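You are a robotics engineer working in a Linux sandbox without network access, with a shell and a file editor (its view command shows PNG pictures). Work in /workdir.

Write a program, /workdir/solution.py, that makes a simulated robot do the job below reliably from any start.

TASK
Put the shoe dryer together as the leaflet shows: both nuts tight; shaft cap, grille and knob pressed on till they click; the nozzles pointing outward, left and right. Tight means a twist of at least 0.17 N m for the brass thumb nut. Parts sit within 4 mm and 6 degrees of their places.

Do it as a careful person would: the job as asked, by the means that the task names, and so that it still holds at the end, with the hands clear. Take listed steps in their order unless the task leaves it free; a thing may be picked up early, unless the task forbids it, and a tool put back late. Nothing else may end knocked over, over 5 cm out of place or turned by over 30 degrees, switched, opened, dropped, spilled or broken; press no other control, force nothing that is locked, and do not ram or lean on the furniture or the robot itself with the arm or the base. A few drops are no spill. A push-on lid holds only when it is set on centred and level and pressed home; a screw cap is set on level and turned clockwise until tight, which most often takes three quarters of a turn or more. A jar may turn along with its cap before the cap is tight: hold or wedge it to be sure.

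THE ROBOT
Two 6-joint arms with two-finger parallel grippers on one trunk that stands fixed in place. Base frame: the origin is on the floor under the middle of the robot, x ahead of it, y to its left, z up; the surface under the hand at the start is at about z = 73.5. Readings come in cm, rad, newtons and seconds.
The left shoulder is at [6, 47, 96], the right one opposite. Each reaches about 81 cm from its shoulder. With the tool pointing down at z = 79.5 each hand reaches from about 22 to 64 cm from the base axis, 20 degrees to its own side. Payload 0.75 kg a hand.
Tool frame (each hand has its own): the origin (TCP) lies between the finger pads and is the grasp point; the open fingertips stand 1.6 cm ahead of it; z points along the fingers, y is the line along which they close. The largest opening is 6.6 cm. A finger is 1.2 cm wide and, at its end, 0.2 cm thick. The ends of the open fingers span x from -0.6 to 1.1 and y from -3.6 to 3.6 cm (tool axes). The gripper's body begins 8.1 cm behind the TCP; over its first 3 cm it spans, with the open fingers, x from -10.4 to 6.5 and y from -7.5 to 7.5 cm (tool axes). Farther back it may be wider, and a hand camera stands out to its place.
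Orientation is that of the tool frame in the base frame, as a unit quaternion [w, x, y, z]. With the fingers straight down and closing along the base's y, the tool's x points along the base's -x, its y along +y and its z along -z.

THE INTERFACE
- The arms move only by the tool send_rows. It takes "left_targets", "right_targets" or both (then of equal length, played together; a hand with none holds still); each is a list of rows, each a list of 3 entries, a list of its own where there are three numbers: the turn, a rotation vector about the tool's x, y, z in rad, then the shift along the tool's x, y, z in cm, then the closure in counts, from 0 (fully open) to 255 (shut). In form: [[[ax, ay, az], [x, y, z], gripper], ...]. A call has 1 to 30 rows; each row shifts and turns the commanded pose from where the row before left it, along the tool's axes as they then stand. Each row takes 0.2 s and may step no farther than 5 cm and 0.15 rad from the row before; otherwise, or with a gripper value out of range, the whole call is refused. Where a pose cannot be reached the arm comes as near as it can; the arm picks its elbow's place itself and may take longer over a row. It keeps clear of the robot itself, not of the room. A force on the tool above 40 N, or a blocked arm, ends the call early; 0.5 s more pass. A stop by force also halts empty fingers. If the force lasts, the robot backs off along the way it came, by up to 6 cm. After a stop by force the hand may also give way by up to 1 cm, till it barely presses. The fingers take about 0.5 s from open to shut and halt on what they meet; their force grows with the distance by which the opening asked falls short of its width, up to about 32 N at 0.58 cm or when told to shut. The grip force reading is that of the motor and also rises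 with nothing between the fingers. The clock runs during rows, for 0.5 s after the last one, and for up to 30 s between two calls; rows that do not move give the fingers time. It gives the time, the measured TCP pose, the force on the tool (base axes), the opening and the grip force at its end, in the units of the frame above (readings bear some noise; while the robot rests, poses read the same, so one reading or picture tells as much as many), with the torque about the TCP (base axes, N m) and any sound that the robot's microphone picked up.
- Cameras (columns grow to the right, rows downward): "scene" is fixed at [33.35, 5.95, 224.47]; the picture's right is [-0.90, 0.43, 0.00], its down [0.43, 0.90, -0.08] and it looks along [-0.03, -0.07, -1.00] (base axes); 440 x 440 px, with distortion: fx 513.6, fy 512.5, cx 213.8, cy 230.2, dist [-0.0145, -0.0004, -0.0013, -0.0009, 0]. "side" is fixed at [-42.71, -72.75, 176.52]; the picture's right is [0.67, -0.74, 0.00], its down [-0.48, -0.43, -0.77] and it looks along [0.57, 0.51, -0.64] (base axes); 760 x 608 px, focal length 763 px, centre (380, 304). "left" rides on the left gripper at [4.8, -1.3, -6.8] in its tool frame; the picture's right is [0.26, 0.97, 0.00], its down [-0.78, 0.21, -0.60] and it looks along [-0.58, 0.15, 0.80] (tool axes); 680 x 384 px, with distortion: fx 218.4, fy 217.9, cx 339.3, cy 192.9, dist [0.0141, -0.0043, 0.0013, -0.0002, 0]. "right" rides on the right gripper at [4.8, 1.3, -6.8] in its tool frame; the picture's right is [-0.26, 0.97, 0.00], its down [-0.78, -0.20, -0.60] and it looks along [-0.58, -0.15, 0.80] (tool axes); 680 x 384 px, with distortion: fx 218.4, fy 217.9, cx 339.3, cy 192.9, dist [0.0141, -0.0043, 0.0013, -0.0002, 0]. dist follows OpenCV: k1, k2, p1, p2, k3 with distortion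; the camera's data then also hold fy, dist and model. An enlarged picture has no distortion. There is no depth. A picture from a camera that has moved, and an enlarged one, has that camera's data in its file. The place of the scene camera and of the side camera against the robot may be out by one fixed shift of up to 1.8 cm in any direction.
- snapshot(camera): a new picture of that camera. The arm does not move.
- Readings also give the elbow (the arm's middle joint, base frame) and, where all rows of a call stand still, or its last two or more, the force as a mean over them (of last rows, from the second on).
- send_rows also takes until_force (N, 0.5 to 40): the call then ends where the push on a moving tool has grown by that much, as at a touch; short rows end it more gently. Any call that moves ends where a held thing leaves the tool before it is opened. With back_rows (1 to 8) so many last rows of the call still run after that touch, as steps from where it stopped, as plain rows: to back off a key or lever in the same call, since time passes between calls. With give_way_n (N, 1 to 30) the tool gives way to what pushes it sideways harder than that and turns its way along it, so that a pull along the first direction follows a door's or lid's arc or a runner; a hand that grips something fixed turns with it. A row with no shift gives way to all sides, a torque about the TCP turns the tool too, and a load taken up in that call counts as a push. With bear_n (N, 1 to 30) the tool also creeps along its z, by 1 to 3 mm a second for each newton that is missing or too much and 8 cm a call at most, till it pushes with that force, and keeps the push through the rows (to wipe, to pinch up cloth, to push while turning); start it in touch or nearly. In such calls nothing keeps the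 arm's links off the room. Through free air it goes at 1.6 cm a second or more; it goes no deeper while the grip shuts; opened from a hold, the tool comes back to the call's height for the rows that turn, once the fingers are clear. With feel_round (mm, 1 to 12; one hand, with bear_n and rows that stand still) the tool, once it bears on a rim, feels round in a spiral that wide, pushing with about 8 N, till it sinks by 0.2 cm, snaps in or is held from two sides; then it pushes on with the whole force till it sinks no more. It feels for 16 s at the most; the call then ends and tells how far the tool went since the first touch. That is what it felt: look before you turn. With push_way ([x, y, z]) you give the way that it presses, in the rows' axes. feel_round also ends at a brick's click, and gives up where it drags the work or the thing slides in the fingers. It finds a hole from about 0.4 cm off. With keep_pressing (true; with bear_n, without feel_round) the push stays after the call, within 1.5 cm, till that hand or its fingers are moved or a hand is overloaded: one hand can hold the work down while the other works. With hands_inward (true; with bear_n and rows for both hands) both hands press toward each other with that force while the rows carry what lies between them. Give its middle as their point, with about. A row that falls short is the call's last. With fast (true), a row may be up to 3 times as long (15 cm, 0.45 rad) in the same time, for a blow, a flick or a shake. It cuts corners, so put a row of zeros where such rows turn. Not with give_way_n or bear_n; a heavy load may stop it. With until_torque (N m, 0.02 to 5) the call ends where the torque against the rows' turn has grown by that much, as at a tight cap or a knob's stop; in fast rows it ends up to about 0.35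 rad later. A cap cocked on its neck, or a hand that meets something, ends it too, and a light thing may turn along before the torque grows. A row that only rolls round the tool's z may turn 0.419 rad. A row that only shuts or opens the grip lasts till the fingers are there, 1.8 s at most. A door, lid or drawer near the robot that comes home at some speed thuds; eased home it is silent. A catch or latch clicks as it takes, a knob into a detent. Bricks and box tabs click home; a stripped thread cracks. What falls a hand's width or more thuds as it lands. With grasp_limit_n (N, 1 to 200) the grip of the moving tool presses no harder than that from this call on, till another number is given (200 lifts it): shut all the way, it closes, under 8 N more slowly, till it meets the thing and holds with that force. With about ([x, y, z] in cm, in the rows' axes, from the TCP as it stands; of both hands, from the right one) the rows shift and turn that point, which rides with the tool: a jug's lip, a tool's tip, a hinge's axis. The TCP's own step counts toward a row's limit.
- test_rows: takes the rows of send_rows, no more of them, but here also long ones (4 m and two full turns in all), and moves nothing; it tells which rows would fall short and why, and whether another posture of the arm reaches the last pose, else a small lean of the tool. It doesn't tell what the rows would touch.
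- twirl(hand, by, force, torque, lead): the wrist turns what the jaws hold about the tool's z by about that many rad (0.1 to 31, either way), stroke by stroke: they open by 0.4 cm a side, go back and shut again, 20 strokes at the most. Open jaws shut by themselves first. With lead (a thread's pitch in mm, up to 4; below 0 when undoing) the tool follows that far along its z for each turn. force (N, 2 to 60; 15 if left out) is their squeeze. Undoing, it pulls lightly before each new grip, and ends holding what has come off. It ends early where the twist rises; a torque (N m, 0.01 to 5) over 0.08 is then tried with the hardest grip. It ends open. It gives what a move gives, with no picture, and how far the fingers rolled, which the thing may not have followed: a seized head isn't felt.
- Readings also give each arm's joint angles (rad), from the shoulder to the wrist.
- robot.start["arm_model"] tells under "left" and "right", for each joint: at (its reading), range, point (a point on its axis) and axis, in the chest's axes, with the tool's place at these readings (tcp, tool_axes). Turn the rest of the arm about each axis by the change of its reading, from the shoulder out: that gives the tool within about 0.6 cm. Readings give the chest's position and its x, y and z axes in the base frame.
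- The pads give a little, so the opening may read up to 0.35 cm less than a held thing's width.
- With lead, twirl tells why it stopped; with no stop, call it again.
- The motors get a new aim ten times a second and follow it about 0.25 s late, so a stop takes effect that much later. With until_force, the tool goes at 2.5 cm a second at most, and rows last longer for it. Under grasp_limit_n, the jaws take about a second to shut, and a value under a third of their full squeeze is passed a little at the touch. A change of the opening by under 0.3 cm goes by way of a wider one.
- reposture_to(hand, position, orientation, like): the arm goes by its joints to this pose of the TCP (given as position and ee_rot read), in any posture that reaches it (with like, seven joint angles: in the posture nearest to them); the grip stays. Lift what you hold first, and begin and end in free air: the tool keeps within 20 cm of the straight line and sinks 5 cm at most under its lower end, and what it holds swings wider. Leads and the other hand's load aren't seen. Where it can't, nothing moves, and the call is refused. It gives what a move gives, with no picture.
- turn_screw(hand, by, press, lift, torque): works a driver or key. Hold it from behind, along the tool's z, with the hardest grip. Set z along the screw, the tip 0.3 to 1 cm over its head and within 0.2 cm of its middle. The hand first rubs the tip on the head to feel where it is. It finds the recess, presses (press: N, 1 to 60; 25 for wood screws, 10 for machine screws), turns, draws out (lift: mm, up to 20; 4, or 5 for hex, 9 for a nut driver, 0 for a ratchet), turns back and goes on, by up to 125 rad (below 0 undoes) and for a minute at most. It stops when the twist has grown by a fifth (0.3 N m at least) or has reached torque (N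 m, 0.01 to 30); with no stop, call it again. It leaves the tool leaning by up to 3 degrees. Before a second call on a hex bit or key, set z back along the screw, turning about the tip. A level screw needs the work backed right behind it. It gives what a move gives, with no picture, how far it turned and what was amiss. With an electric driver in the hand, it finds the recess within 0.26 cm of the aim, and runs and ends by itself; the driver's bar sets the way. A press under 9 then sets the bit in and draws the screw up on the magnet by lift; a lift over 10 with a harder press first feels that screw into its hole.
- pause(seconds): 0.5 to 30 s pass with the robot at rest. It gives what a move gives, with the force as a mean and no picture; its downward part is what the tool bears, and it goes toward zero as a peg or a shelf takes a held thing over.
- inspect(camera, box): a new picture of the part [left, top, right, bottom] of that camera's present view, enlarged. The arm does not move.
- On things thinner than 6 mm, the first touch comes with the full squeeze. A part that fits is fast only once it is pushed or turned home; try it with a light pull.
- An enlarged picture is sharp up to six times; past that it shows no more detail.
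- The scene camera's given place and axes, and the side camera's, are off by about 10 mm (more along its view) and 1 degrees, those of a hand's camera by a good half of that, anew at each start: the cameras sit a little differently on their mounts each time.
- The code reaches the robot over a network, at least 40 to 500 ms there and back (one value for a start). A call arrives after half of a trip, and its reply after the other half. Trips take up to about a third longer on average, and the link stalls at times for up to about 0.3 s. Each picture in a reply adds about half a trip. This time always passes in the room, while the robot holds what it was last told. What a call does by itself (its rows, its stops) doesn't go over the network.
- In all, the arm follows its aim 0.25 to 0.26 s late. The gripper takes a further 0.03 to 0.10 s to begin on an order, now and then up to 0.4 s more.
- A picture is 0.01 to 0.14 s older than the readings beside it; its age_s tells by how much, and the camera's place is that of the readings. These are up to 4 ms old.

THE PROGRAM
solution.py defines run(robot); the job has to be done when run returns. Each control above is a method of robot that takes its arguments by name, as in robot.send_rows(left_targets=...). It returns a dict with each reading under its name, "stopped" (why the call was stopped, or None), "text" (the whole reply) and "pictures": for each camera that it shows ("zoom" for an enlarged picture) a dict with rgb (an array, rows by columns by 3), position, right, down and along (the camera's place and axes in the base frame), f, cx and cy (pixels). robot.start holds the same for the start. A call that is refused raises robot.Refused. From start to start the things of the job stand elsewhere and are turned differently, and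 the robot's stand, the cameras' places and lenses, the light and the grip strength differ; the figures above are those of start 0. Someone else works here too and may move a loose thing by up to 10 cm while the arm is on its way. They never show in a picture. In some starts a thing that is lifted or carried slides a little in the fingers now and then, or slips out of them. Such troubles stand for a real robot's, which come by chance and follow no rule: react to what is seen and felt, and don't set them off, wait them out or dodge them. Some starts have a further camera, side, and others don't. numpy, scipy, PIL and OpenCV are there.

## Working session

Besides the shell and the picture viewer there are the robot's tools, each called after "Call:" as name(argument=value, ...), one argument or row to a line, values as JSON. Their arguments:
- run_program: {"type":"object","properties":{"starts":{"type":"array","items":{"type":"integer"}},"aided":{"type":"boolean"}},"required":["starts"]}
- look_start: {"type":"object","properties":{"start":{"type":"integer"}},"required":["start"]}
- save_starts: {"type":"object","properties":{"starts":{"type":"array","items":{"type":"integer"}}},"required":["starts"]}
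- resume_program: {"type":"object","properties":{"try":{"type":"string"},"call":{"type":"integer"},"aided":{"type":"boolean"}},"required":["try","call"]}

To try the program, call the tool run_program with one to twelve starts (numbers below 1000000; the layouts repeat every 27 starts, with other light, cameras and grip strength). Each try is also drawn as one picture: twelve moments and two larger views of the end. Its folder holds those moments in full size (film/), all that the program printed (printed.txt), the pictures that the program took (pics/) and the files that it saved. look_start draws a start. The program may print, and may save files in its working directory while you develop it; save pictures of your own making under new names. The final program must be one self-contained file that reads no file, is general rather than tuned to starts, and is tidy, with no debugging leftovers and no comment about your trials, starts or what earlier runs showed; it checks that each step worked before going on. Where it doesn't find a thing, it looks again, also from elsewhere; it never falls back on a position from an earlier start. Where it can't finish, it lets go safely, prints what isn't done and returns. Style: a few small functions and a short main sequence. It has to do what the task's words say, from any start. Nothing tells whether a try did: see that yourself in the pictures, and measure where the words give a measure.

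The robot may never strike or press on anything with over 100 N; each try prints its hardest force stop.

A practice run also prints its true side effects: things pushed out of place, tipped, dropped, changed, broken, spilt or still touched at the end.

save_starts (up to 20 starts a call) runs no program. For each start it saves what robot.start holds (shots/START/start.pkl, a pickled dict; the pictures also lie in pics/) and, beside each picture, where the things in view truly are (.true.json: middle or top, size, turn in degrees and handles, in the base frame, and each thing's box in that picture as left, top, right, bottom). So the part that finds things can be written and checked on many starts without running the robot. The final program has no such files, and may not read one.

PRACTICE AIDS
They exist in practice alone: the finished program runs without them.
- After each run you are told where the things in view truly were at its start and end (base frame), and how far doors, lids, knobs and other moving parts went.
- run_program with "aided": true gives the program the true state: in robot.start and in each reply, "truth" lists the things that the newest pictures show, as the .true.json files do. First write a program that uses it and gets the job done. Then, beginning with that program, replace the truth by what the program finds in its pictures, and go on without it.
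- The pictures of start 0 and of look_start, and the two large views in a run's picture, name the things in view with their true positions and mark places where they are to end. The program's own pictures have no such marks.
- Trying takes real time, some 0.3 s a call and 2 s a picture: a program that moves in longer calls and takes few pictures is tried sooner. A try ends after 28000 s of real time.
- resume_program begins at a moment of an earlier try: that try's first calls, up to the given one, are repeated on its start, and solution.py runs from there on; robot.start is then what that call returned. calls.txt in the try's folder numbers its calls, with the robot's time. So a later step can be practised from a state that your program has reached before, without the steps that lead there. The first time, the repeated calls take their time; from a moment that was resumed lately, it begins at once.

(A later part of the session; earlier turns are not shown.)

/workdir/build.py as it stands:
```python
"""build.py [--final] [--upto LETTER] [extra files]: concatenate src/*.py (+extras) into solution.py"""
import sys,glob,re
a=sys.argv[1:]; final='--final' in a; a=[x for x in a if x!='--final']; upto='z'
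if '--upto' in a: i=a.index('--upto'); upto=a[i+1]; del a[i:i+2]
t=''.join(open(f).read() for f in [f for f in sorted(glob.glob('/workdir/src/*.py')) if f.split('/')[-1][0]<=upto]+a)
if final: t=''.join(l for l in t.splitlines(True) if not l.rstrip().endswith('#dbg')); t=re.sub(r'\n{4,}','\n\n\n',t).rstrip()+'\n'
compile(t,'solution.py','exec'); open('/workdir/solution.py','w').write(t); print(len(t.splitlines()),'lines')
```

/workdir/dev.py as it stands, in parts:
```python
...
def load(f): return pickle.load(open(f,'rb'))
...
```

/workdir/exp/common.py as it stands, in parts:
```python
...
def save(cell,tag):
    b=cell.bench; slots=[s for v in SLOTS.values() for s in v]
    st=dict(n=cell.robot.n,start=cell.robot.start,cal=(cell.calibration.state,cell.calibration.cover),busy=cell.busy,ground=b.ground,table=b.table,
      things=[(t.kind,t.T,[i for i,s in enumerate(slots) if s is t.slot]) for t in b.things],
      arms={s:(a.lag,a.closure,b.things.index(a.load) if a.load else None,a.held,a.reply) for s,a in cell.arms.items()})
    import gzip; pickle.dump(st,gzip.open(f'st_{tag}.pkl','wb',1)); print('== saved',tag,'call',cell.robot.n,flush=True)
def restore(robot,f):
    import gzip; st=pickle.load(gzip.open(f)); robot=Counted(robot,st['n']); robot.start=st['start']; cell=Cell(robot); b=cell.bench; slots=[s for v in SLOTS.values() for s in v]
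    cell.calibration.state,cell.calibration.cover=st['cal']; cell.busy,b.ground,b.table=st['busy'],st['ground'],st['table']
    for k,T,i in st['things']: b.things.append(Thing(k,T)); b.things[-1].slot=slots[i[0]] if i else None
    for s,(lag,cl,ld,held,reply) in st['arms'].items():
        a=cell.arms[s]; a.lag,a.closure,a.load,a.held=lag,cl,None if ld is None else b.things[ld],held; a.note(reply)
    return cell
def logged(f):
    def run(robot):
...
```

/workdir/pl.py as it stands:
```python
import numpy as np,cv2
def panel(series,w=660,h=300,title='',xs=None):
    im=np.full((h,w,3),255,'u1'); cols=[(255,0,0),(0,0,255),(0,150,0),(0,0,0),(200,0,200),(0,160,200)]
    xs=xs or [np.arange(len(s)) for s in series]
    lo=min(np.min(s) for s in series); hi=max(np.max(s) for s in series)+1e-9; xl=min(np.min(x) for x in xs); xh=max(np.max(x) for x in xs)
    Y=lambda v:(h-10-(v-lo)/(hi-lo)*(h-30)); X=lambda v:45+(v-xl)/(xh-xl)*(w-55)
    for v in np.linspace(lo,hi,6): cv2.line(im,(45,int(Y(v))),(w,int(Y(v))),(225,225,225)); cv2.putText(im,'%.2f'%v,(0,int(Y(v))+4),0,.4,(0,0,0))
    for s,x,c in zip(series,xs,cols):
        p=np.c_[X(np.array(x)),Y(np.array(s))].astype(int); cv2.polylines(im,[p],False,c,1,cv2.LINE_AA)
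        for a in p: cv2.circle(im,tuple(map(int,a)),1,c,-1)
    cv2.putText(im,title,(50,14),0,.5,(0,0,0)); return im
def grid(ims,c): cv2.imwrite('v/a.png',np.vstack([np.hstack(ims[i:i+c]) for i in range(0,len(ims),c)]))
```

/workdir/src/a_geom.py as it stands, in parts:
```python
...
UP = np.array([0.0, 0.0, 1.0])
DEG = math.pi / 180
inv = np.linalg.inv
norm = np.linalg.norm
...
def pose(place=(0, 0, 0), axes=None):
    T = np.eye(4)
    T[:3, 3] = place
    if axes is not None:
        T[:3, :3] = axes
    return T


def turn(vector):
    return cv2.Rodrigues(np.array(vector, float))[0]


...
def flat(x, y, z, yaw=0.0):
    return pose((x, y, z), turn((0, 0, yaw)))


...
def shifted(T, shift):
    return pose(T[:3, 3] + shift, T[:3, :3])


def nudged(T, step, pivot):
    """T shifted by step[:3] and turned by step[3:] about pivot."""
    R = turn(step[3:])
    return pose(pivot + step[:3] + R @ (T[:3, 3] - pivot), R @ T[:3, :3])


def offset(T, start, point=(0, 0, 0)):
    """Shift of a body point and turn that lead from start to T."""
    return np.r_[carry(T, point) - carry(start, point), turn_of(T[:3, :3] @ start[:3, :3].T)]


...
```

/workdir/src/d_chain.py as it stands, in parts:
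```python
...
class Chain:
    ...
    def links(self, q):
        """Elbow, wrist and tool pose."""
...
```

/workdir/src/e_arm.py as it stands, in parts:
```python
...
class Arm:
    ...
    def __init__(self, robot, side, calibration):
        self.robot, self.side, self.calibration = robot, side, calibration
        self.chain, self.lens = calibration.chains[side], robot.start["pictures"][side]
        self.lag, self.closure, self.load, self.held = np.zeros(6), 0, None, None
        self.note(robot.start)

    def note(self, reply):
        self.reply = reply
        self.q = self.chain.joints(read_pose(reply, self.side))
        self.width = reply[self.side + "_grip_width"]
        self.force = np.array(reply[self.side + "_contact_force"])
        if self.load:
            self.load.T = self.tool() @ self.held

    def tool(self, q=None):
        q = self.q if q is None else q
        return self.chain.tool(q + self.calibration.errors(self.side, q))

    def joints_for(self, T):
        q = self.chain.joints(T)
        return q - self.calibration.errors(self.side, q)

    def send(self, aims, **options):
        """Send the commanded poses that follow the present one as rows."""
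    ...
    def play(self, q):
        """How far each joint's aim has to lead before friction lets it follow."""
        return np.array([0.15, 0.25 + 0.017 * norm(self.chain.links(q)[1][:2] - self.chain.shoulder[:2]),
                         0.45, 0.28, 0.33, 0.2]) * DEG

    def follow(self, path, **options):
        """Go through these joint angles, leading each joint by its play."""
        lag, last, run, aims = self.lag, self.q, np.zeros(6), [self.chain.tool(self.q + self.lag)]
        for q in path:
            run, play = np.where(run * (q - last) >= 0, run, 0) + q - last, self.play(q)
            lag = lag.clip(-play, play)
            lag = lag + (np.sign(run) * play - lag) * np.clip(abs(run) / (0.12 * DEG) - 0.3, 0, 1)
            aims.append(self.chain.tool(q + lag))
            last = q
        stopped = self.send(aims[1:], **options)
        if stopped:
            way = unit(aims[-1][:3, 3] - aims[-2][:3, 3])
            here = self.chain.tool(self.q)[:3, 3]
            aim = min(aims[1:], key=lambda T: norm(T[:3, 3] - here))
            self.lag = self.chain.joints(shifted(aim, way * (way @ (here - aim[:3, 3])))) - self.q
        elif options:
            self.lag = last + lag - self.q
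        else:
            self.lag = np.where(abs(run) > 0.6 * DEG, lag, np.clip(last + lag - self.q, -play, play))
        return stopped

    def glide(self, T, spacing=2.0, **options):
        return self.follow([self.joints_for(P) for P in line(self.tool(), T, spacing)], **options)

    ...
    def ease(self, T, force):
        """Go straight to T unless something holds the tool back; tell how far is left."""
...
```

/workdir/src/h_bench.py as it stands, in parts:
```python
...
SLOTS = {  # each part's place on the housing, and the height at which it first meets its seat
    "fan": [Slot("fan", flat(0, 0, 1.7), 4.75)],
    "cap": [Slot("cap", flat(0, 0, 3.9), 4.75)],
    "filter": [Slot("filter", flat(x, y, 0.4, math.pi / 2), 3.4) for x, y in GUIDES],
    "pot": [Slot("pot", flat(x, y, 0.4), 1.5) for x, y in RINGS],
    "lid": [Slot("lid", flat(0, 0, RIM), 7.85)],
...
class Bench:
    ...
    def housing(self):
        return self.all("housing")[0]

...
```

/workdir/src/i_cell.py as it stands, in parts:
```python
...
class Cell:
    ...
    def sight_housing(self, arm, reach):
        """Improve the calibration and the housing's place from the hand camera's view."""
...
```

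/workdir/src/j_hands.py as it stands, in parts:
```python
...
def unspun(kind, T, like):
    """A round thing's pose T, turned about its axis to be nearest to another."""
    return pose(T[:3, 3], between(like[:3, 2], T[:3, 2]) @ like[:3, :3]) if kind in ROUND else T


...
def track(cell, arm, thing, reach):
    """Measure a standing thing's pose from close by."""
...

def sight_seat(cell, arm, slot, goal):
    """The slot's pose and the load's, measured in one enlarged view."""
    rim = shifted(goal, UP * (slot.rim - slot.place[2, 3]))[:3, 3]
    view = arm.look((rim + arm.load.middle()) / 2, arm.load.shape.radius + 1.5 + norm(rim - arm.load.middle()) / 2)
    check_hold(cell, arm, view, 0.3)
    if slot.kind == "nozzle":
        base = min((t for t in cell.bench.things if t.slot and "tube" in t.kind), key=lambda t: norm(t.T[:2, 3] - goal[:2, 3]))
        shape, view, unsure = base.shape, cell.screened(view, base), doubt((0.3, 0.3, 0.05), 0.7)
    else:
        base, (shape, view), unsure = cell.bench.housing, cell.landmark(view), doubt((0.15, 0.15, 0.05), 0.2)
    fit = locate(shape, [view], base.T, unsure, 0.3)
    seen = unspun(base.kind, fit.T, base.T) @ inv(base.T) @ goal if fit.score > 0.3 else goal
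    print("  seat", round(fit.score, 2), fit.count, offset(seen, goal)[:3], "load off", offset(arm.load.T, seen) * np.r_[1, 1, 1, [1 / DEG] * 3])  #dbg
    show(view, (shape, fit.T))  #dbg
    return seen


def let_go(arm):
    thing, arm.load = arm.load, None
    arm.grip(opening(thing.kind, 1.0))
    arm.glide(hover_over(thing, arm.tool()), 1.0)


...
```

View /workdir/v/a.png

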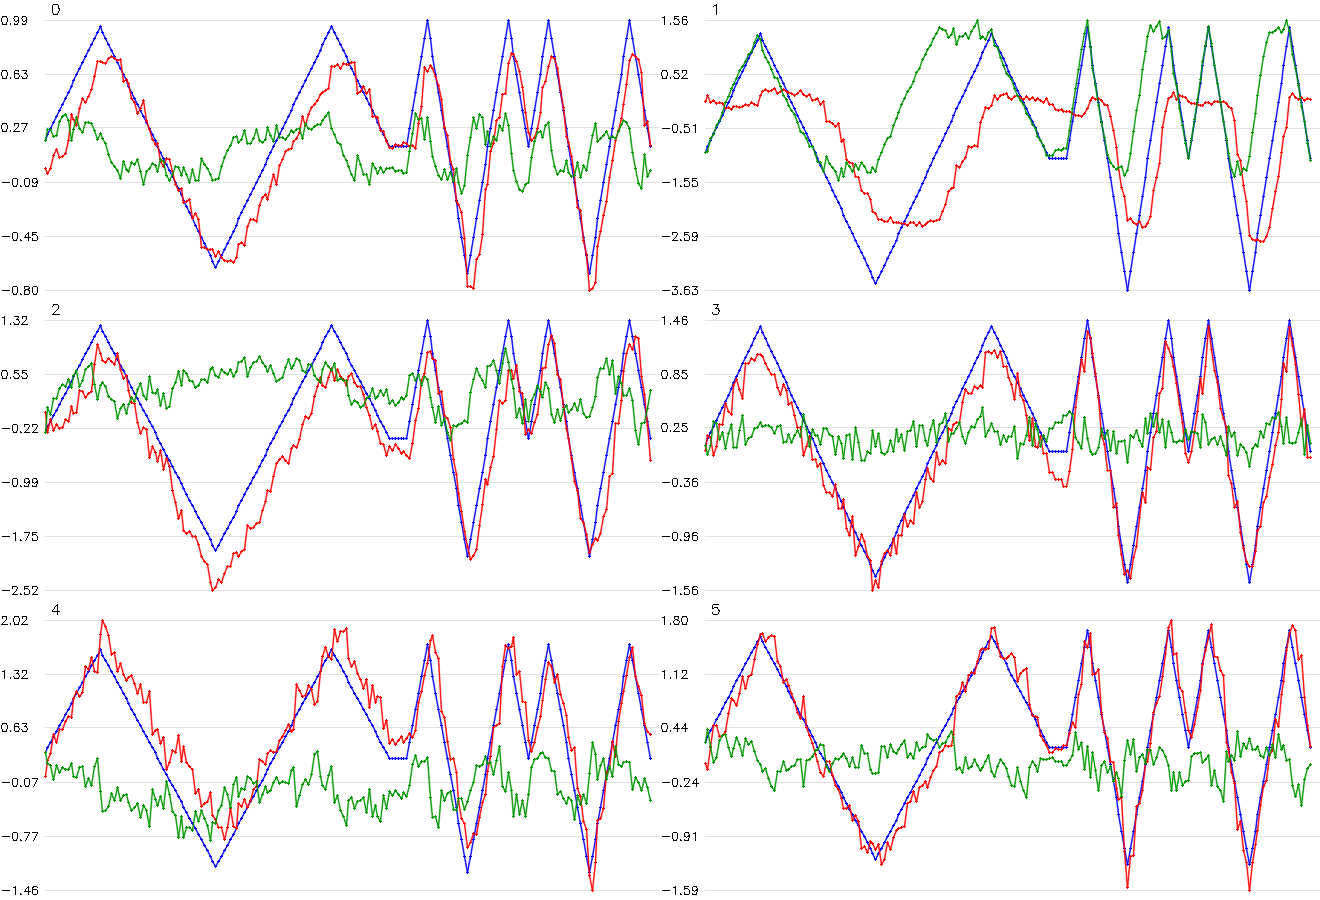

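```bash
cd /workdir; rm -f v/a.png; python - <<'E'
import numpy as np,glob
from pl import *
np.set_printoptions(precision=3,suppress=True,linewidth=200)
r=np.load(sorted(glob.glob('runs/*/rec.npy'))[-1]); D=180/np.pi
J=r[:,12:19][:,[0,1,3,4,5,6]]; q=r[:,6:12]
print(r[0,12:19],q[0]); s=np.sign([np.polyfit(q[:,j],J[:,j],1)[0] for j in range(6)]); print(s)
print('diff sd',((J*s-q)*D).std(0))
print('2nd diff sd q',np.diff(q[:120],2,0).std(0)*D/6**.5,'J',np.diff(J[:120],2,0).std(0)*D/6**.5,'pos',np.diff(r[:120,23:26],2,0).std(0)/6**.5)
print(r[118:128,23:26], r[118:128,12:19])
grid([panel([(r[:130,j]-r[0,6+j])*D,(q[:130,j]-q[0,j])*D,(J[:130,j]-J[0,j])*s[j]*D],title=str(j)) for j in range(6)],2)
E
```

```text
[ 0.885  0.642  0.     1.283 -0.037  1.199  0.977] [-0.885  0.641  1.284  0.036  1.198 -0.978]
[-1.  1.  1. -1.  1. -1.]
diff sd [0.043 0.053 0.074 0.06  0.085 0.07 ]
2nd diff sd q [0.035 0.064 0.081 0.104 0.116 0.079] J [0.031 0.06  0.055 0.093 0.089 0.062] pos [0.026 0.036 0.049]
[[39.14  7.86 86.35]
 [39.09  7.75 86.38]
 [39.09  7.74 86.41]
 [39.09  7.74 86.46]
 [39.09  7.73 86.49]
 [39.1   7.72 86.51]
 [39.11  7.7  86.53]
 [39.11  7.69 86.56]
 [39.14  7.71 86.58]
 [39.15  7.83 86.52]] [[ 0.881  0.641  0.     1.276 -0.035  1.208  0.974]
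 [ 0.881  0.641  0.     1.276 -0.03   1.208  0.974]
 [ 0.881  0.641  0.     1.276 -0.03   1.206  0.974]
 [ 0.881  0.639  0.     1.276 -0.03   1.206  0.974]
 [ 0.881  0.639  0.     1.276 -0.03   1.206  0.974]
 [ 0.881  0.639  0.     1.274 -0.03   1.206  0.974]
 [ 0.881  0.639  0.     1.274 -0.03   1.206  0.974]
 [ 0.881  0.637  0.     1.274 -0.03   1.206  0.974]
 [ 0.881  0.637  0.     1.274 -0.031  1.206  0.967]
 [ 0.881  0.637  0.     1.278 -0.035  1.206  0.967]]
```

View /workdir/v/a.png

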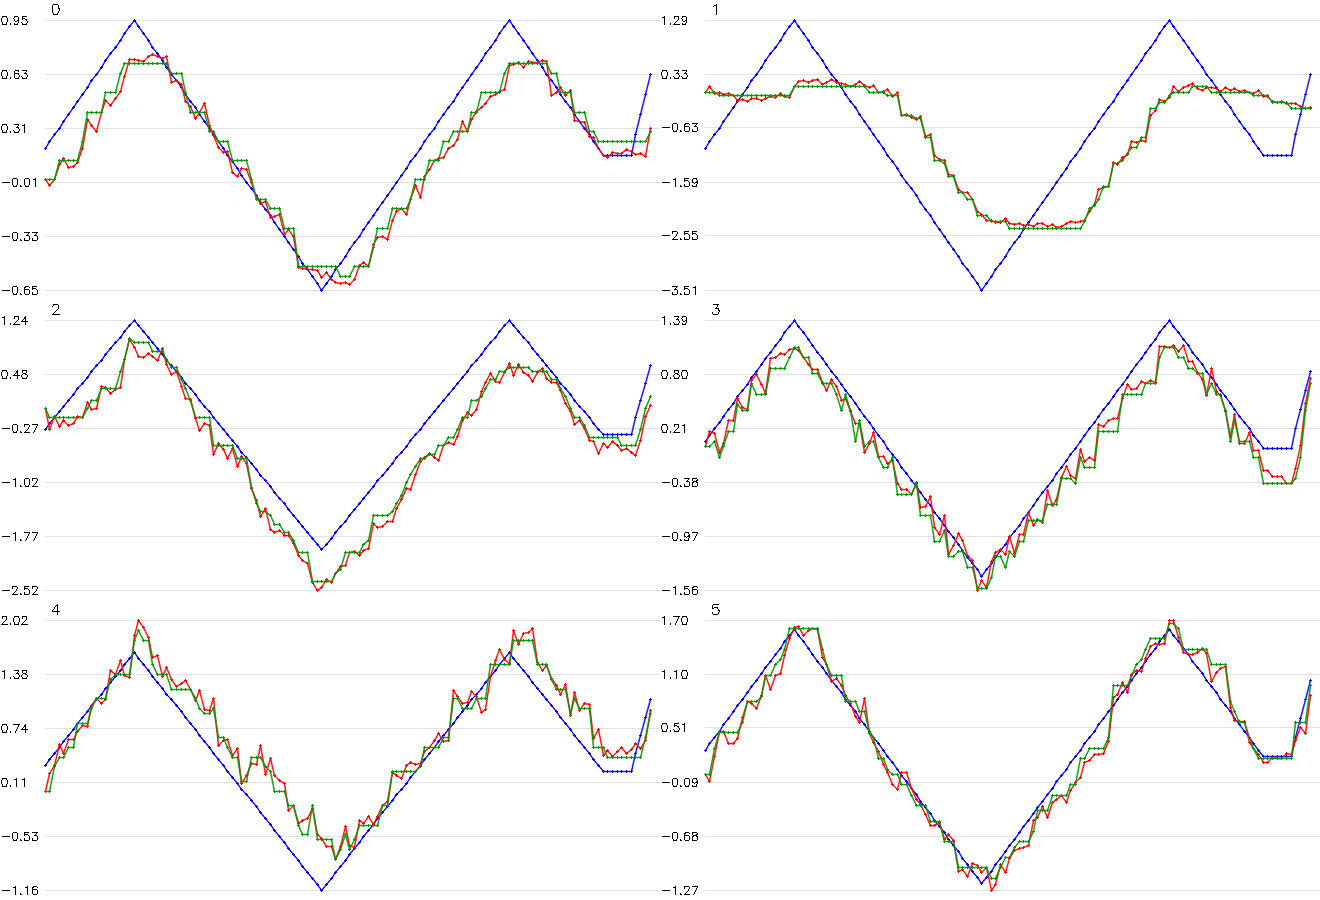

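```bash
cd /workdir; python - <<'E'
import re
s=open('src/e_arm.py').read()
s=s.replace('''        self.lag, self.closure, self.load, self.held = np.zeros(6), 0, None, None
''','''        self.lag, self.stiction = np.zeros(6), np.array([0.13, 1.2, 0.3, 0.15, 0.22, 0.15]) * DEG
        self.closure, self.load, self.held = 0, None, None
''')
s=s.replace('''        return np.array([0.15, 0.25 + 0.017 * norm(self.chain.links(q)[1][:2] - self.chain.shoulder[:2]),
                         0.45, 0.28, 0.33, 0.2]) * DEG
''','''        lever = norm(self.chain.links(q)[1][:2] - self.chain.shoulder[:2])
        return self.stiction * (1, 0.23 + 0.0154 * lever, 1, 1, 1, 1)
''')
s=s.replace('''        else:
            self.lag = np.where(abs(run) > 0.6 * DEG, lag, np.clip(last + lag - self.q, -play, play))
        return stopped
''','''        else:
            reversed_ = (abs(run) > 1.5 * DEG) & (self.lag * np.sign(run) < -0.6 * play)
            self.stiction += 0.15 * reversed_ * np.clip((last - self.q) * np.sign(run), -self.stiction, 0.5 * DEG)
            self.lag = np.where(abs(run) > DEG, lag, np.clip(last + lag - self.q, -play, play))
        return stopped

    def nudge(self, step, pivot):
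        """Move the command by a small shift and turn."""
        aim = self.q + self.lag + self.joints_for(nudged(self.tool(), step, pivot)) - self.joints_for(self.tool())
        self.send([self.chain.tool(aim)])
        self.lag = aim - self.q
''')
open('src/e_arm.py','w').write(s)
s=open('src/j_hands.py').read()
s=s.replace('''def sight_seat(cell, arm, slot, goal):
    """The slot's pose and the load's, measured in one enlarged view."""
''','''def goal_for(cell, slot, like):
    """The slot's pose, in the one of its equal turns that is nearest to another pose."""
    goals = [cell.bench.housing.T @ slot.place @ flat(0, 0, 0, a) for a in (0, math.pi * (slot.kind == "filter"))]
    return unspun(slot.kind, min(goals, key=lambda T: norm(T - like)), like)


def sight_seat(cell, arm, slot):
    """The slot's pose and the load's, measured in one enlarged view."""
    goal = goal_for(cell, slot, arm.load.T)
''')
open('src/j_hands.py','w').write(s)
s=open('exp/common.py').read()
s=s.replace("arms={s:(a.lag,","stiction={s:a.stiction for s,a in cell.arms.items()},arms={s:(a.lag,").replace("a.note(reply)\n","a.note(reply)\n        if 'stiction' in st: a.stiction=st['stiction'][s]\n")
open('exp/common.py','w').write(s)
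E
cat > exp/e7.py <<'E'
REC=[]
def creep(arm,goal,lift):
    calm,touches=arm.force[2],0
    for k in range(30):
        miss=offset(goal,arm.load.T); h=-miss[2]-lift; push=arm.force[2]-calm
        REC.append(np.r_[arm.q,arm.lag,arm.force,h])
        print('     ',k,-miss[:2],round(h,2),arm.force)
        if h<-.25: return k,touches
        touches+=push>3 and h<.15 or touches>0
        if touches>14: return None
        aim=(touches>2)*.11*np.array([math.cos(touches*.7),math.sin(touches*.7)])
        arm.nudge(np.r_[.7*(miss[:2]+aim),-.14 if push<3.5 else .05*(push>8),.3*miss[3:]],arm.load.T[:3,3])
@logged
def run(robot):
    cell=restore(robot,'/workdir/runs/013_start19/st_hover_fan.pkl'); arm=cell.arms['left']; slot=SLOTS['fan'][0]
    lift=slot.rim-slot.place[2,3]
    cell.sight_housing(arm,1.0)
    goal=sight_seat(cell,arm,slot)
    def at(h,d=(0,0)): return shifted(goal,np.r_[d,lift+h])@inv(arm.held)
    def miss(): return (offset(arm.load.T,goal)-np.r_[0,0,lift,0,0,0])*np.r_[1,1,1,[1/DEG]*3]
    for d in [(0,0)]*4+[(.1,0),(-.1,0),(0,.1),(0,-.1),(.17,0),(-.17,0),(0,.17),(0,-.17)]:
        arm.glide(at(.7,d),.7); goal=sight_seat(cell,arm,slot)
        r=creep(arm,shifted(goal,np.r_[d,0]),lift); print('RESULT',d,r,miss(),arm.stiction/DEG)
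        arm.glide(shifted(arm.tool(),UP*3),.7)
    arm.glide(at(.7),.7); goal=sight_seat(cell,arm,slot); r=creep(arm,goal,lift)
    if r:
        arm.ease(shifted(goal,-UP*.4)@inv(arm.held),6); sight_seat(cell,arm,slot)
        thing=arm.load; let_go(arm); thing.slot=slot; track(cell,arm,thing,.5); print('  FINAL',offset(thing.T,goal)[:3]); thing.T=goal
        save(cell,'fan')
    np.save('rec.npy',REC)
E
python build.py exp/common.py exp/e7.py
```

```text
1750 lines
```

Call:
resume_program(
  try="013_start19",
  call=41,
)

```text
start 19: the program ran to its end; ended at 258 s after 178 calls; force stops 0; side effects: none; picture: runs/016_start19/film.png
truly, at the start (base frame, cm): dryer housing middle [39.0, 6.5, 77.5], turned -90.0 degrees; yellow fan wheel middle [22.0, 19.4, 74.6], turned 95.0 degrees; blue filter middle [23.8, 40.2, 76.5], turned 3.0 degrees; green charcoal pot middle [22.0, 50.1, 75.6], turned 126.0 degrees; blue filter middle [24.0, 35.8, 76.5], turned 3.0 degrees; green charcoal pot middle [54.5, 6.5, 75.6], turned -73.0 degrees; dryer lid middle [42.3, 38.9, 74.8], turned -71.0 degrees; long air tube middle [50.2, -23.3, 80.6], turned 29.0 degrees; orange nozzle middle [53.0, -17.9, 75.0], turned -11.0 degrees; long air tube middle [21.3, -23.0, 80.6], turned 34.0 degrees; orange nozzle middle [37.3, -18.6, 77.9], turned 176.0 degrees; short air tube middle [28.6, -30.4, 77.6], turned -152.0 degrees; orange nozzle middle [36.8, -25.6, 77.9], turned 176.0 degrees; short air tube middle [56.2, -10.5, 77.6], turned -103.0 degrees; orange nozzle middle [46.2, -39.9, 77.1], turned -20.0 degrees; red shaft cap middle [20.3, -5.8, 74.2], turned 94.0 degrees
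truly, at the end (base frame, cm): dryer housing middle [39.0, 6.5, 77.5], turned -90.0 degrees; yellow fan wheel middle [39.0, 6.5, 76.6], turned -93.0 degrees; blue filter middle [23.8, 40.2, 76.5], turned 3.0 degrees; green charcoal pot middle [22.0, 50.1, 75.6], turned 126.0 degrees; blue filter middle [24.0, 35.8, 76.5], turned 3.0 degrees; green charcoal pot middle [54.5, 6.5, 75.6], turned -73.0 degrees; dryer lid middle [42.3, 38.9, 74.8], turned -71.0 degrees; long air tube middle [50.2, -23.3, 80.6], turned 29.0 degrees; orange nozzle middle [53.0, -17.9, 75.0], turned -11.0 degrees; long air tube middle [21.3, -23.0, 80.6], turned 34.0 degrees; orange nozzle middle [37.3, -18.6, 77.9], turned 176.0 degrees; short air tube middle [28.6, -30.4, 77.6], turned -152.0 degrees; orange nozzle middle [36.8, -25.6, 77.9], turned 176.0 degrees; short air tube middle [56.2, -10.5, 77.6], turned -103.0 degrees; orange nozzle middle [46.2, -39.9, 77.1], turned -20.0 degrees; red shaft cap middle [20.3, -5.8, 74.2], turned 94.0 degrees
```

```bash
cd /workdir; grep -v '\[o0\|hold' runs/016_start19/log.txt
```

```text
  housing 0.66 615 [0.35 0.08 0.06] [-0.1   0.9   0.47]
  seat 0.71 470 [ 0.04 -0.    0.05] load off [-0.56 -0.19  5.92  0.01 -1.02 -0.08]
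  seat 0.73 406 [-0.1  -0.1  -0.04] load off [-0.12 -0.02  3.84  0.23 -0.26  0.18]
      0 [-0.12 -0.02] 0.79 [-2.2  2.9  0.8]
      1 [-0.03  0.06] 0.58 [-3.2  3.7  0.8]
      2 [-0.02  0.08] 0.33 [-3.3  4.2  1.6]
      3 [0.02 0.02] 0.16 [-3.4  4.   1.4]
      4 [ 0.18 -0.05] 0.17 [-2.4  3.3  0.7]
      5 [ 0.23 -0.16] 0.14 [0.8 0.4 2.2]
      6 [ 0.22 -0.14] 0.08 [ 0.  -0.9  1.3]
      7 [ 0.21 -0.11] 0.05 [ 2.8 -1.9 12.7]
      8 [ 0.21 -0.11] 0.05 [ 3.3 -2.9  8.3]
      9 [-0.03  0.09] -0.16 [ 5.3 -4.4  1.7]
      10 [-0.03  0.09] -0.19 [ 2.6 -3.   0.6]
      11 [-0.03  0.09] -0.19 [ 4.3 -3.6  1.5]
      12 [-0.03  0.09] -0.2 [3.2 0.7 2. ]
      13 [-0.04  0.11] -0.37 [0.7 1.5 2.3]
RESULT (0, 0) (13, np.int64(6)) [-0.04  0.11 -0.37  0.09 -0.33  0.07] [0.13 1.2  0.3  0.15 0.22 0.15]
  seat 0.73 416 [-0.06 -0.1  -0.03] load off [-0.08 -0.07  3.83  0.14  0.29  0.11]
      0 [-0.08 -0.07] 0.78 [-0.5  2.   1.4]
      1 [-0.02 -0.18] 0.66 [ 0.8 -0.3  1.2]
      2 [-0.02 -0.08] 0.46 [ 0.7 -1.9  0. ]
      3 [-0.04 -0.  ] 0.28 [ 1.5 -1.5  1.3]
      4 [0.06 0.1 ] 0.22 [0.  1.1 1.7]
      5 [0.01 0.16] -0.0 [-0.5  2.   2.1]
      6 [-0.02  0.1 ] -0.06 [-1.7  1.1  1.9]
      7 [-0.06  0.09] -0.31 [-2.4  1.4  1.3]
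RESULT (0, 0) (7, 0) [-0.06  0.09 -0.31  0.22 -0.   -0.12] [0.13 1.24 0.3  0.15 0.29 0.15]
  seat 0.74 419 [-0.07 -0.11 -0.04] load off [-0.01 -0.09  3.94 -0.19  0.03  0.11]
      0 [-0.01 -0.09] 0.89 [-3.8  4.2  0. ]
      1 [ 0.18 -0.23] 0.92 [-0.8  2.   0.5]
      2 [ 0.21 -0.25] 0.77 [ 1.8 -1.6  0.1]
      3 [ 0.11 -0.12] 0.68 [-0.5  0.3  0.5]
      4 [ 0.06 -0.06] 0.61 [ 1.1 -1.3  1.2]
      5 [ 0.05 -0.  ] 0.49 [ 1.1 -1.7  0.2]
      6 [-0.05  0.11] 0.24 [-0.6  2.5  0.5]
      7 [-0.09  0.17] 0.02 [-1.2  3.1  0.6]
      8 [-0.05  0.11] -0.06 [-2.   4.3  1. ]
      9 [-0.05  0.1 ] -0.33 [-2.5  3.4  1.2]
RESULT (0, 0) (9, 0) [-0.05  0.1  -0.33  0.35  0.17  0.05] [0.13 1.22 0.3  0.15 0.32 0.15]
  seat 0.74 417 [-0.08 -0.06 -0.04] load off [ 0.2  -0.3   4.08 -0.62 -0.56  0.08]
      0 [ 0.2 -0.3] 1.03 [ 0.6 -0.9  1.5]
      1 [ 0.1  -0.22] 0.85 [ 0.9 -0.6  0.8]
      2 [-0.06 -0.01] 0.61 [ 0.  -1.8  0.5]
      3 [-0.13  0.04] 0.46 [-0.4 -0.1  1.7]
      4 [-0.09  0.03] 0.39 [-0.3 -1.3  1.1]
      5 [-0.18  0.1 ] 0.05 [-3.   3.7  2.1]
      6 [-0.03  0.04] -0.12 [-2.3  3.   1.2]
      7 [-0.04  0.06] -0.22 [-2.7  2.5  1.8]
      8 [-0.04  0.05] -0.48 [-4.2  4.9 -0.3]
RESULT (0, 0) (8, 0) [-0.04  0.05 -0.48  0.31  0.26 -0.05] [0.13 1.27 0.3  0.15 0.27 0.15]
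  seat 0.73 416 [-0.08 -0.08  0.01] load off [ 0.2  -0.14  3.89 -0.2  -0.02  0.17]
      0 [ 0.1  -0.14] 0.84 [ 0.6 -0.6  2.1]
      1 [ 0.   -0.05] 0.53 [ 0.2 -1.5  1.2]
      2 [-0.01 -0.03] 0.45 [ 0.4 -0.8  1.3]
      3 [-0.01 -0.03] 0.41 [ 0.7 -2.1  1.4]
      4 [ 0.01 -0.03] 0.31 [ 0.3 -0.9  0.7]
      5 [0.02 0.1 ] -0.02 [-1.3  1.5  1.8]
      6 [-0.02  0.1 ] -0.11 [-1.9  0.6  2.2]
      7 [-0.11  0.1 ] -0.28 [-2.   0.3  2.2]
RESULT (0.1, 0) (7, 0) [-0.01  0.1  -0.28  0.33  0.13  0.11] [0.13 1.3  0.3  0.15 0.25 0.15]
  seat 0.73 417 [-0.09 -0.1  -0.02] load off [ 0.11 -0.08  3.91  0.06 -0.28  0.15]
      0 [ 0.21 -0.08] 0.86 [ 1.  -0.7  1.6]
      1 [0.11 0.05] 0.55 [ 1.5 -1.   1.9]
      2 [0.11 0.02] 0.52 [ 1.1 -0.8  1.1]
      3 [0.05 0.03] 0.42 [ 1.1 -1.9  1.2]
      4 [-0.01  0.04] 0.32 [ 0.2 -1.   0.9]
      5 [-0.13  0.04] 0.1 [0.4 0.1 1. ]
      6 [-0.12  0.04] 0.03 [-0.6  1.   5.3]
      7 [-0.1  -0.03] 0.04 [-3.8  6.1  4.7]
      8 [-0.09 -0.05] 0.03 [-3.1  3.1  5.7]
      9 [-0.08 -0.06] 0.03 [-2.   0.5  7.7]
      10 [-0.07 -0.06] 0.03 [-1.5  1.8  8.1]
      11 [0.05 0.05] -0.16 [ 1.4 -1.   1. ]
      12 [0.05 0.07] -0.34 [0.7 0.1 1.8]
RESULT (-0.1, 0) (12, np.int64(6)) [-0.05  0.07 -0.34  0.06 -0.12 -0.19] [0.13 1.28 0.3  0.15 0.3  0.15]
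  seat 0.73 434 [-0.1  -0.09 -0.03] load off [-0.01 -0.11  3.9  -0.14 -0.05  0.05]
      0 [-0.01 -0.21] 0.85 [ 0.3 -0.2  1.5]
      1 [ 0.   -0.06] 0.59 [ 0.6 -1.   0.5]
      2 [ 0.   -0.02] 0.37 [ 1.  -1.9  1.5]
      3 [-0.01  0.01] 0.34 [-1.7  0.7  1.5]
      4 [-0.01  0.04] 0.22 [0.2 0.2 1.3]
      5 [-0.07  0.09] 0.04 [-2.5  1.3  2.3]
      6 [-0.01  0.04] -0.04 [-1.7  1.2  1.2]
      7 [-0.02 -0.  ] -0.19 [-1.6  1.1  1.4]
      8 [-0.04 -0.  ] -0.42 [-2.1  1.8  0.9]
RESULT (0, 0.1) (8, 0) [-0.04  0.1  -0.42  0.08 -0.01 -0.28] [0.13 1.29 0.3  0.15 0.31 0.15]
  seat 0.73 416 [-0.1  -0.08 -0.04] load off [ 0.1  -0.13  3.79 -0.12 -0.09  0.06]
      0 [ 0.1  -0.03] 0.74 [-3.6  3.8  1.1]
      1 [ 0.12 -0.2 ] 0.73 [-1.1  2.1  0.6]
      2 [ 0.19 -0.36] 0.72 [ 0.2 -0.4  1.1]
      3 [-0.01 -0.1 ] 0.4 [ 1.  -2.2  1.2]
      4 [-0.02 -0.09] 0.39 [0.1 0.7 0.7]
      5 [-0.04 -0.07] 0.36 [ 0.1 -1.1  0.6]
      6 [-0.05 -0.04] 0.19 [-1.4  0.6  0.1]
      7 [-0.1   0.14] -0.05 [-1.7  2.8  1.6]
      8 [-0.07  0.16] -0.1 [-2.   3.3  2.2]
      9 [-0.05  0.15] -0.43 [-2.7  3.7  0.9]
RESULT (0, -0.1) (9, 0) [-0.05  0.05 -0.43  0.33  0.28  0.01] [0.13 1.24 0.3  0.15 0.3  0.15]
  seat 0.72 420 [-0.07 -0.08 -0.04] load off [ 0.15 -0.12  3.84  0.13  0.13  0.08]
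      0 [-0.02 -0.12] 0.79 [-0.7  0.7  1.1]
      1 [ 0.   -0.15] 0.74 [-1.6  0.3  1.1]
      2 [ 0.06 -0.08] 0.59 [1.5 0.1 1.9]
      3 [ 0.05 -0.1 ] 0.5 [ 1.6 -1.1  1.6]
      4 [-0.04  0.04] 0.28 [ 0.7 -0.6  1.4]
      5 [-0.07  0.06] 0.15 [-0.7  0.2  1.5]
      6 [-0.08  0.12] -0.02 [-1.3  0.9  2.2]
      7 [-0.04  0.03] -0.02 [-1.8  1.   3.4]
      8 [-0.1   0.01] -0.08 [-3.8  3.9  4.9]
      9 [-0.14  0.05] -0.47 [-3.   3.4 -0.2]
RESULT (0.17, 0) (9, np.int64(1)) [ 0.03  0.05 -0.47  0.1   0.18 -0.04] [0.13 1.21 0.3  0.15 0.41 0.15]
  seat 0.72 434 [-0.05 -0.09  0.02] load off [ 0.01 -0.1   4.03 -0.23 -0.24  0.1 ]
      0 [ 0.18 -0.1 ] 0.98 [-0.6  0.8  1. ]
      1 [ 0.07 -0.21] 0.81 [ 0.5 -1.5  1.1]
      2 [-0.04 -0.04] 0.54 [ 1.  -1.7  0. ]
      3 [-0.04 -0.04] 0.52 [-0.8  0.   1.2]
      4 [-0.1   0.01] 0.35 [-1.2  0.4  0.6]
      5 [-0.15  0.1 ] 0.04 [-1.1  2.5  1. ]
      6 [-0.1   0.07] -0.02 [-2.4  2.5  3.1]
      7 [-0.05 -0.03] -0.02 [-4.8  5.5  4.3]
      8 [ 0.01 -0.09] -0.03 [-4.7  5.   6.2]
      9 [0.11 0.05] -0.44 [-0.5  0.8  1.1]
RESULT (-0.17, 0) (9, np.int64(2)) [-0.06  0.05 -0.44  0.23  0.13 -0.07] [0.13 1.17 0.3  0.15 0.41 0.15]
  seat 0.73 423 [-0.08 -0.11 -0.05] load off [ 0.17 -0.17  4.2  -0.45 -0.5   0.11]
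      0 [ 0.17 -0.34] 1.15 [ 0.5 -0.8  0.6]
      1 [-0.02 -0.08] 0.78 [ 1.  -1.5  0.8]
      2 [-0.02 -0.1 ] 0.7 [ 1.1 -1.2  0.6]
      3 [0.05 0.08] 0.58 [-1.9  1.3  1. ]
      4 [0.05 0.1 ] 0.56 [-0.8  0.9  1. ]
      5 [-0.01  0.15] 0.26 [-1.3  1.6  1.3]
      6 [-0.06  0.21] 0.06 [-3.   4.1  1.9]
      7 [0.03 0.08] 0.04 [-3.5  5.2  3.9]
      8 [-0.02 -0.04] -0.16 [-1.4  1.1  0.3]
      9 [-0.04 -0.06] -0.37 [-2.   1.9  0.8]
RESULT (0, 0.17) (9, np.int64(2)) [-0.04  0.11 -0.37  0.13  0.09 -0.07] [0.13 1.17 0.3  0.15 0.36 0.15]
  seat 0.73 430 [-0.09 -0.08 -0.04] load off [ 0.2  -0.24  4.03 -0.09 -0.21  0.12]
      0 [ 0.2  -0.07] 0.98 [-3.6  3.7  1.1]
      1 [ 0.18 -0.34] 0.99 [ 0.4 -0.5  1.5]
      2 [ 0.11 -0.23] 0.74 [ 1.9 -2.1  1.3]
      3 [ 0.06 -0.14] 0.63 [ 0.7 -1.8  1.3]
      4 [-0.12  0.03] 0.42 [ 1.  -2.4  1.2]
      5 [-0.12  0.04] 0.4 [-0.7  0.6  0.9]
      6 [-0.11  0.02] 0.38 [-0.7  1.6  0.9]
      7 [-0.15  0.08] 0.06 [-5.   4.9  0.7]
      8 [-0.02 -0.03] 0.05 [-5.1  5.   2.4]
      9 [-0.01 -0.04] 0.05 [-3.6  4.1  3.6]
      10 [ 0.01 -0.05] 0.05 [-4.7  3.3  5.4]
      11 [ 0.02 -0.06] 0.05 [-4.1  3.6  5.4]
      12 [ 0.03 -0.07] 0.05 [-2.4  2.9  5.6]
      13 [ 0.03 -0.08] 0.04 [-0.1 -1.6  8.1]
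      14 [ 0.04 -0.08] 0.04 [ 0.7 -2.5 10.7]
      15 [ 0.05 -0.08] 0.05 [ 2.7 -3.2 10.8]
      16 [ 0.05 -0.08] 0.05 [ 2.4 -3.1 10.7]
      17 [ 0.04 -0.07] 0.05 [ 3.9 -3.4  9.7]
      18 [ 0.04 -0.06] 0.04 [ 1.1 -2.7  8.7]
      19 [ 0.04 -0.06] 0.05 [ 1.2 -2.9  6.7]
      20 [ 0.04 -0.06] 0.05 [ 1.1 -2.8  5.3]
      21 [-0.    0.27] 0.05 [0.2 0.5 0.9]
      22 [-0.02  0.3 ] -0.05 [-0.4  0.5  1.6]
      23 [-0.02  0.28] -0.09 [-0.5  0.3  1.3]
      24 [-0.09  0.24] -0.45 [-1.   3.4  0.7]
RESULT (0, -0.17) (24, np.int64(14)) [-0.09  0.07 -0.45  0.33  0.28  0.27] [0.13 1.21 0.3  0.15 0.4  0.15]
  seat 0.73 433 [-0.12 -0.09 -0.03] load off [ 0.15 -0.41  4.19 -0.63 -0.44  0.08]
      0 [ 0.15 -0.41] 1.14 [ 0.6 -1.5  1.3]
      1 [ 0.08 -0.11] 0.68 [ 0.3 -1.4  1. ]
      2 [ 0.05 -0.  ] 0.59 [ 1.  -1.1  1.3]
      3 [0.02 0.08] 0.52 [-0.8  0.1  0.6]
      4 [0.01 0.11] 0.42 [-0.6  0.   1.5]
      5 [-0.04  0.17] 0.24 [-1.   1.4  0.6]
      6 [-0.06  0.16] -0.01 [-2.9  2.2  2.5]
      7 [-0.03  0.09] -0.21 [-3.3  3.1  0.6]
      8 [-0.01  0.03] -0.5 [-4.2  4.5  1.4]
   ease 2.95 left 0.48 [-1.5  2.6  4. ] stopped in row 6 (left hand): the force 
   ease 0.48 left 0.48 [-2.3  3.4  4.2] stopped in row 1 (left hand): the force 
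  seat 0.67 368 [-0.13 -0.04 -0.04] load off [ 0.04 -0.03  0.1   0.33  0.23  0.09]
  track fan 0.74 263 [ 0.03  0.   -0.03] [-0.26 -0.08  0.42]
  FINAL [0.06 0.01 0.05]
== saved fan call 219
```

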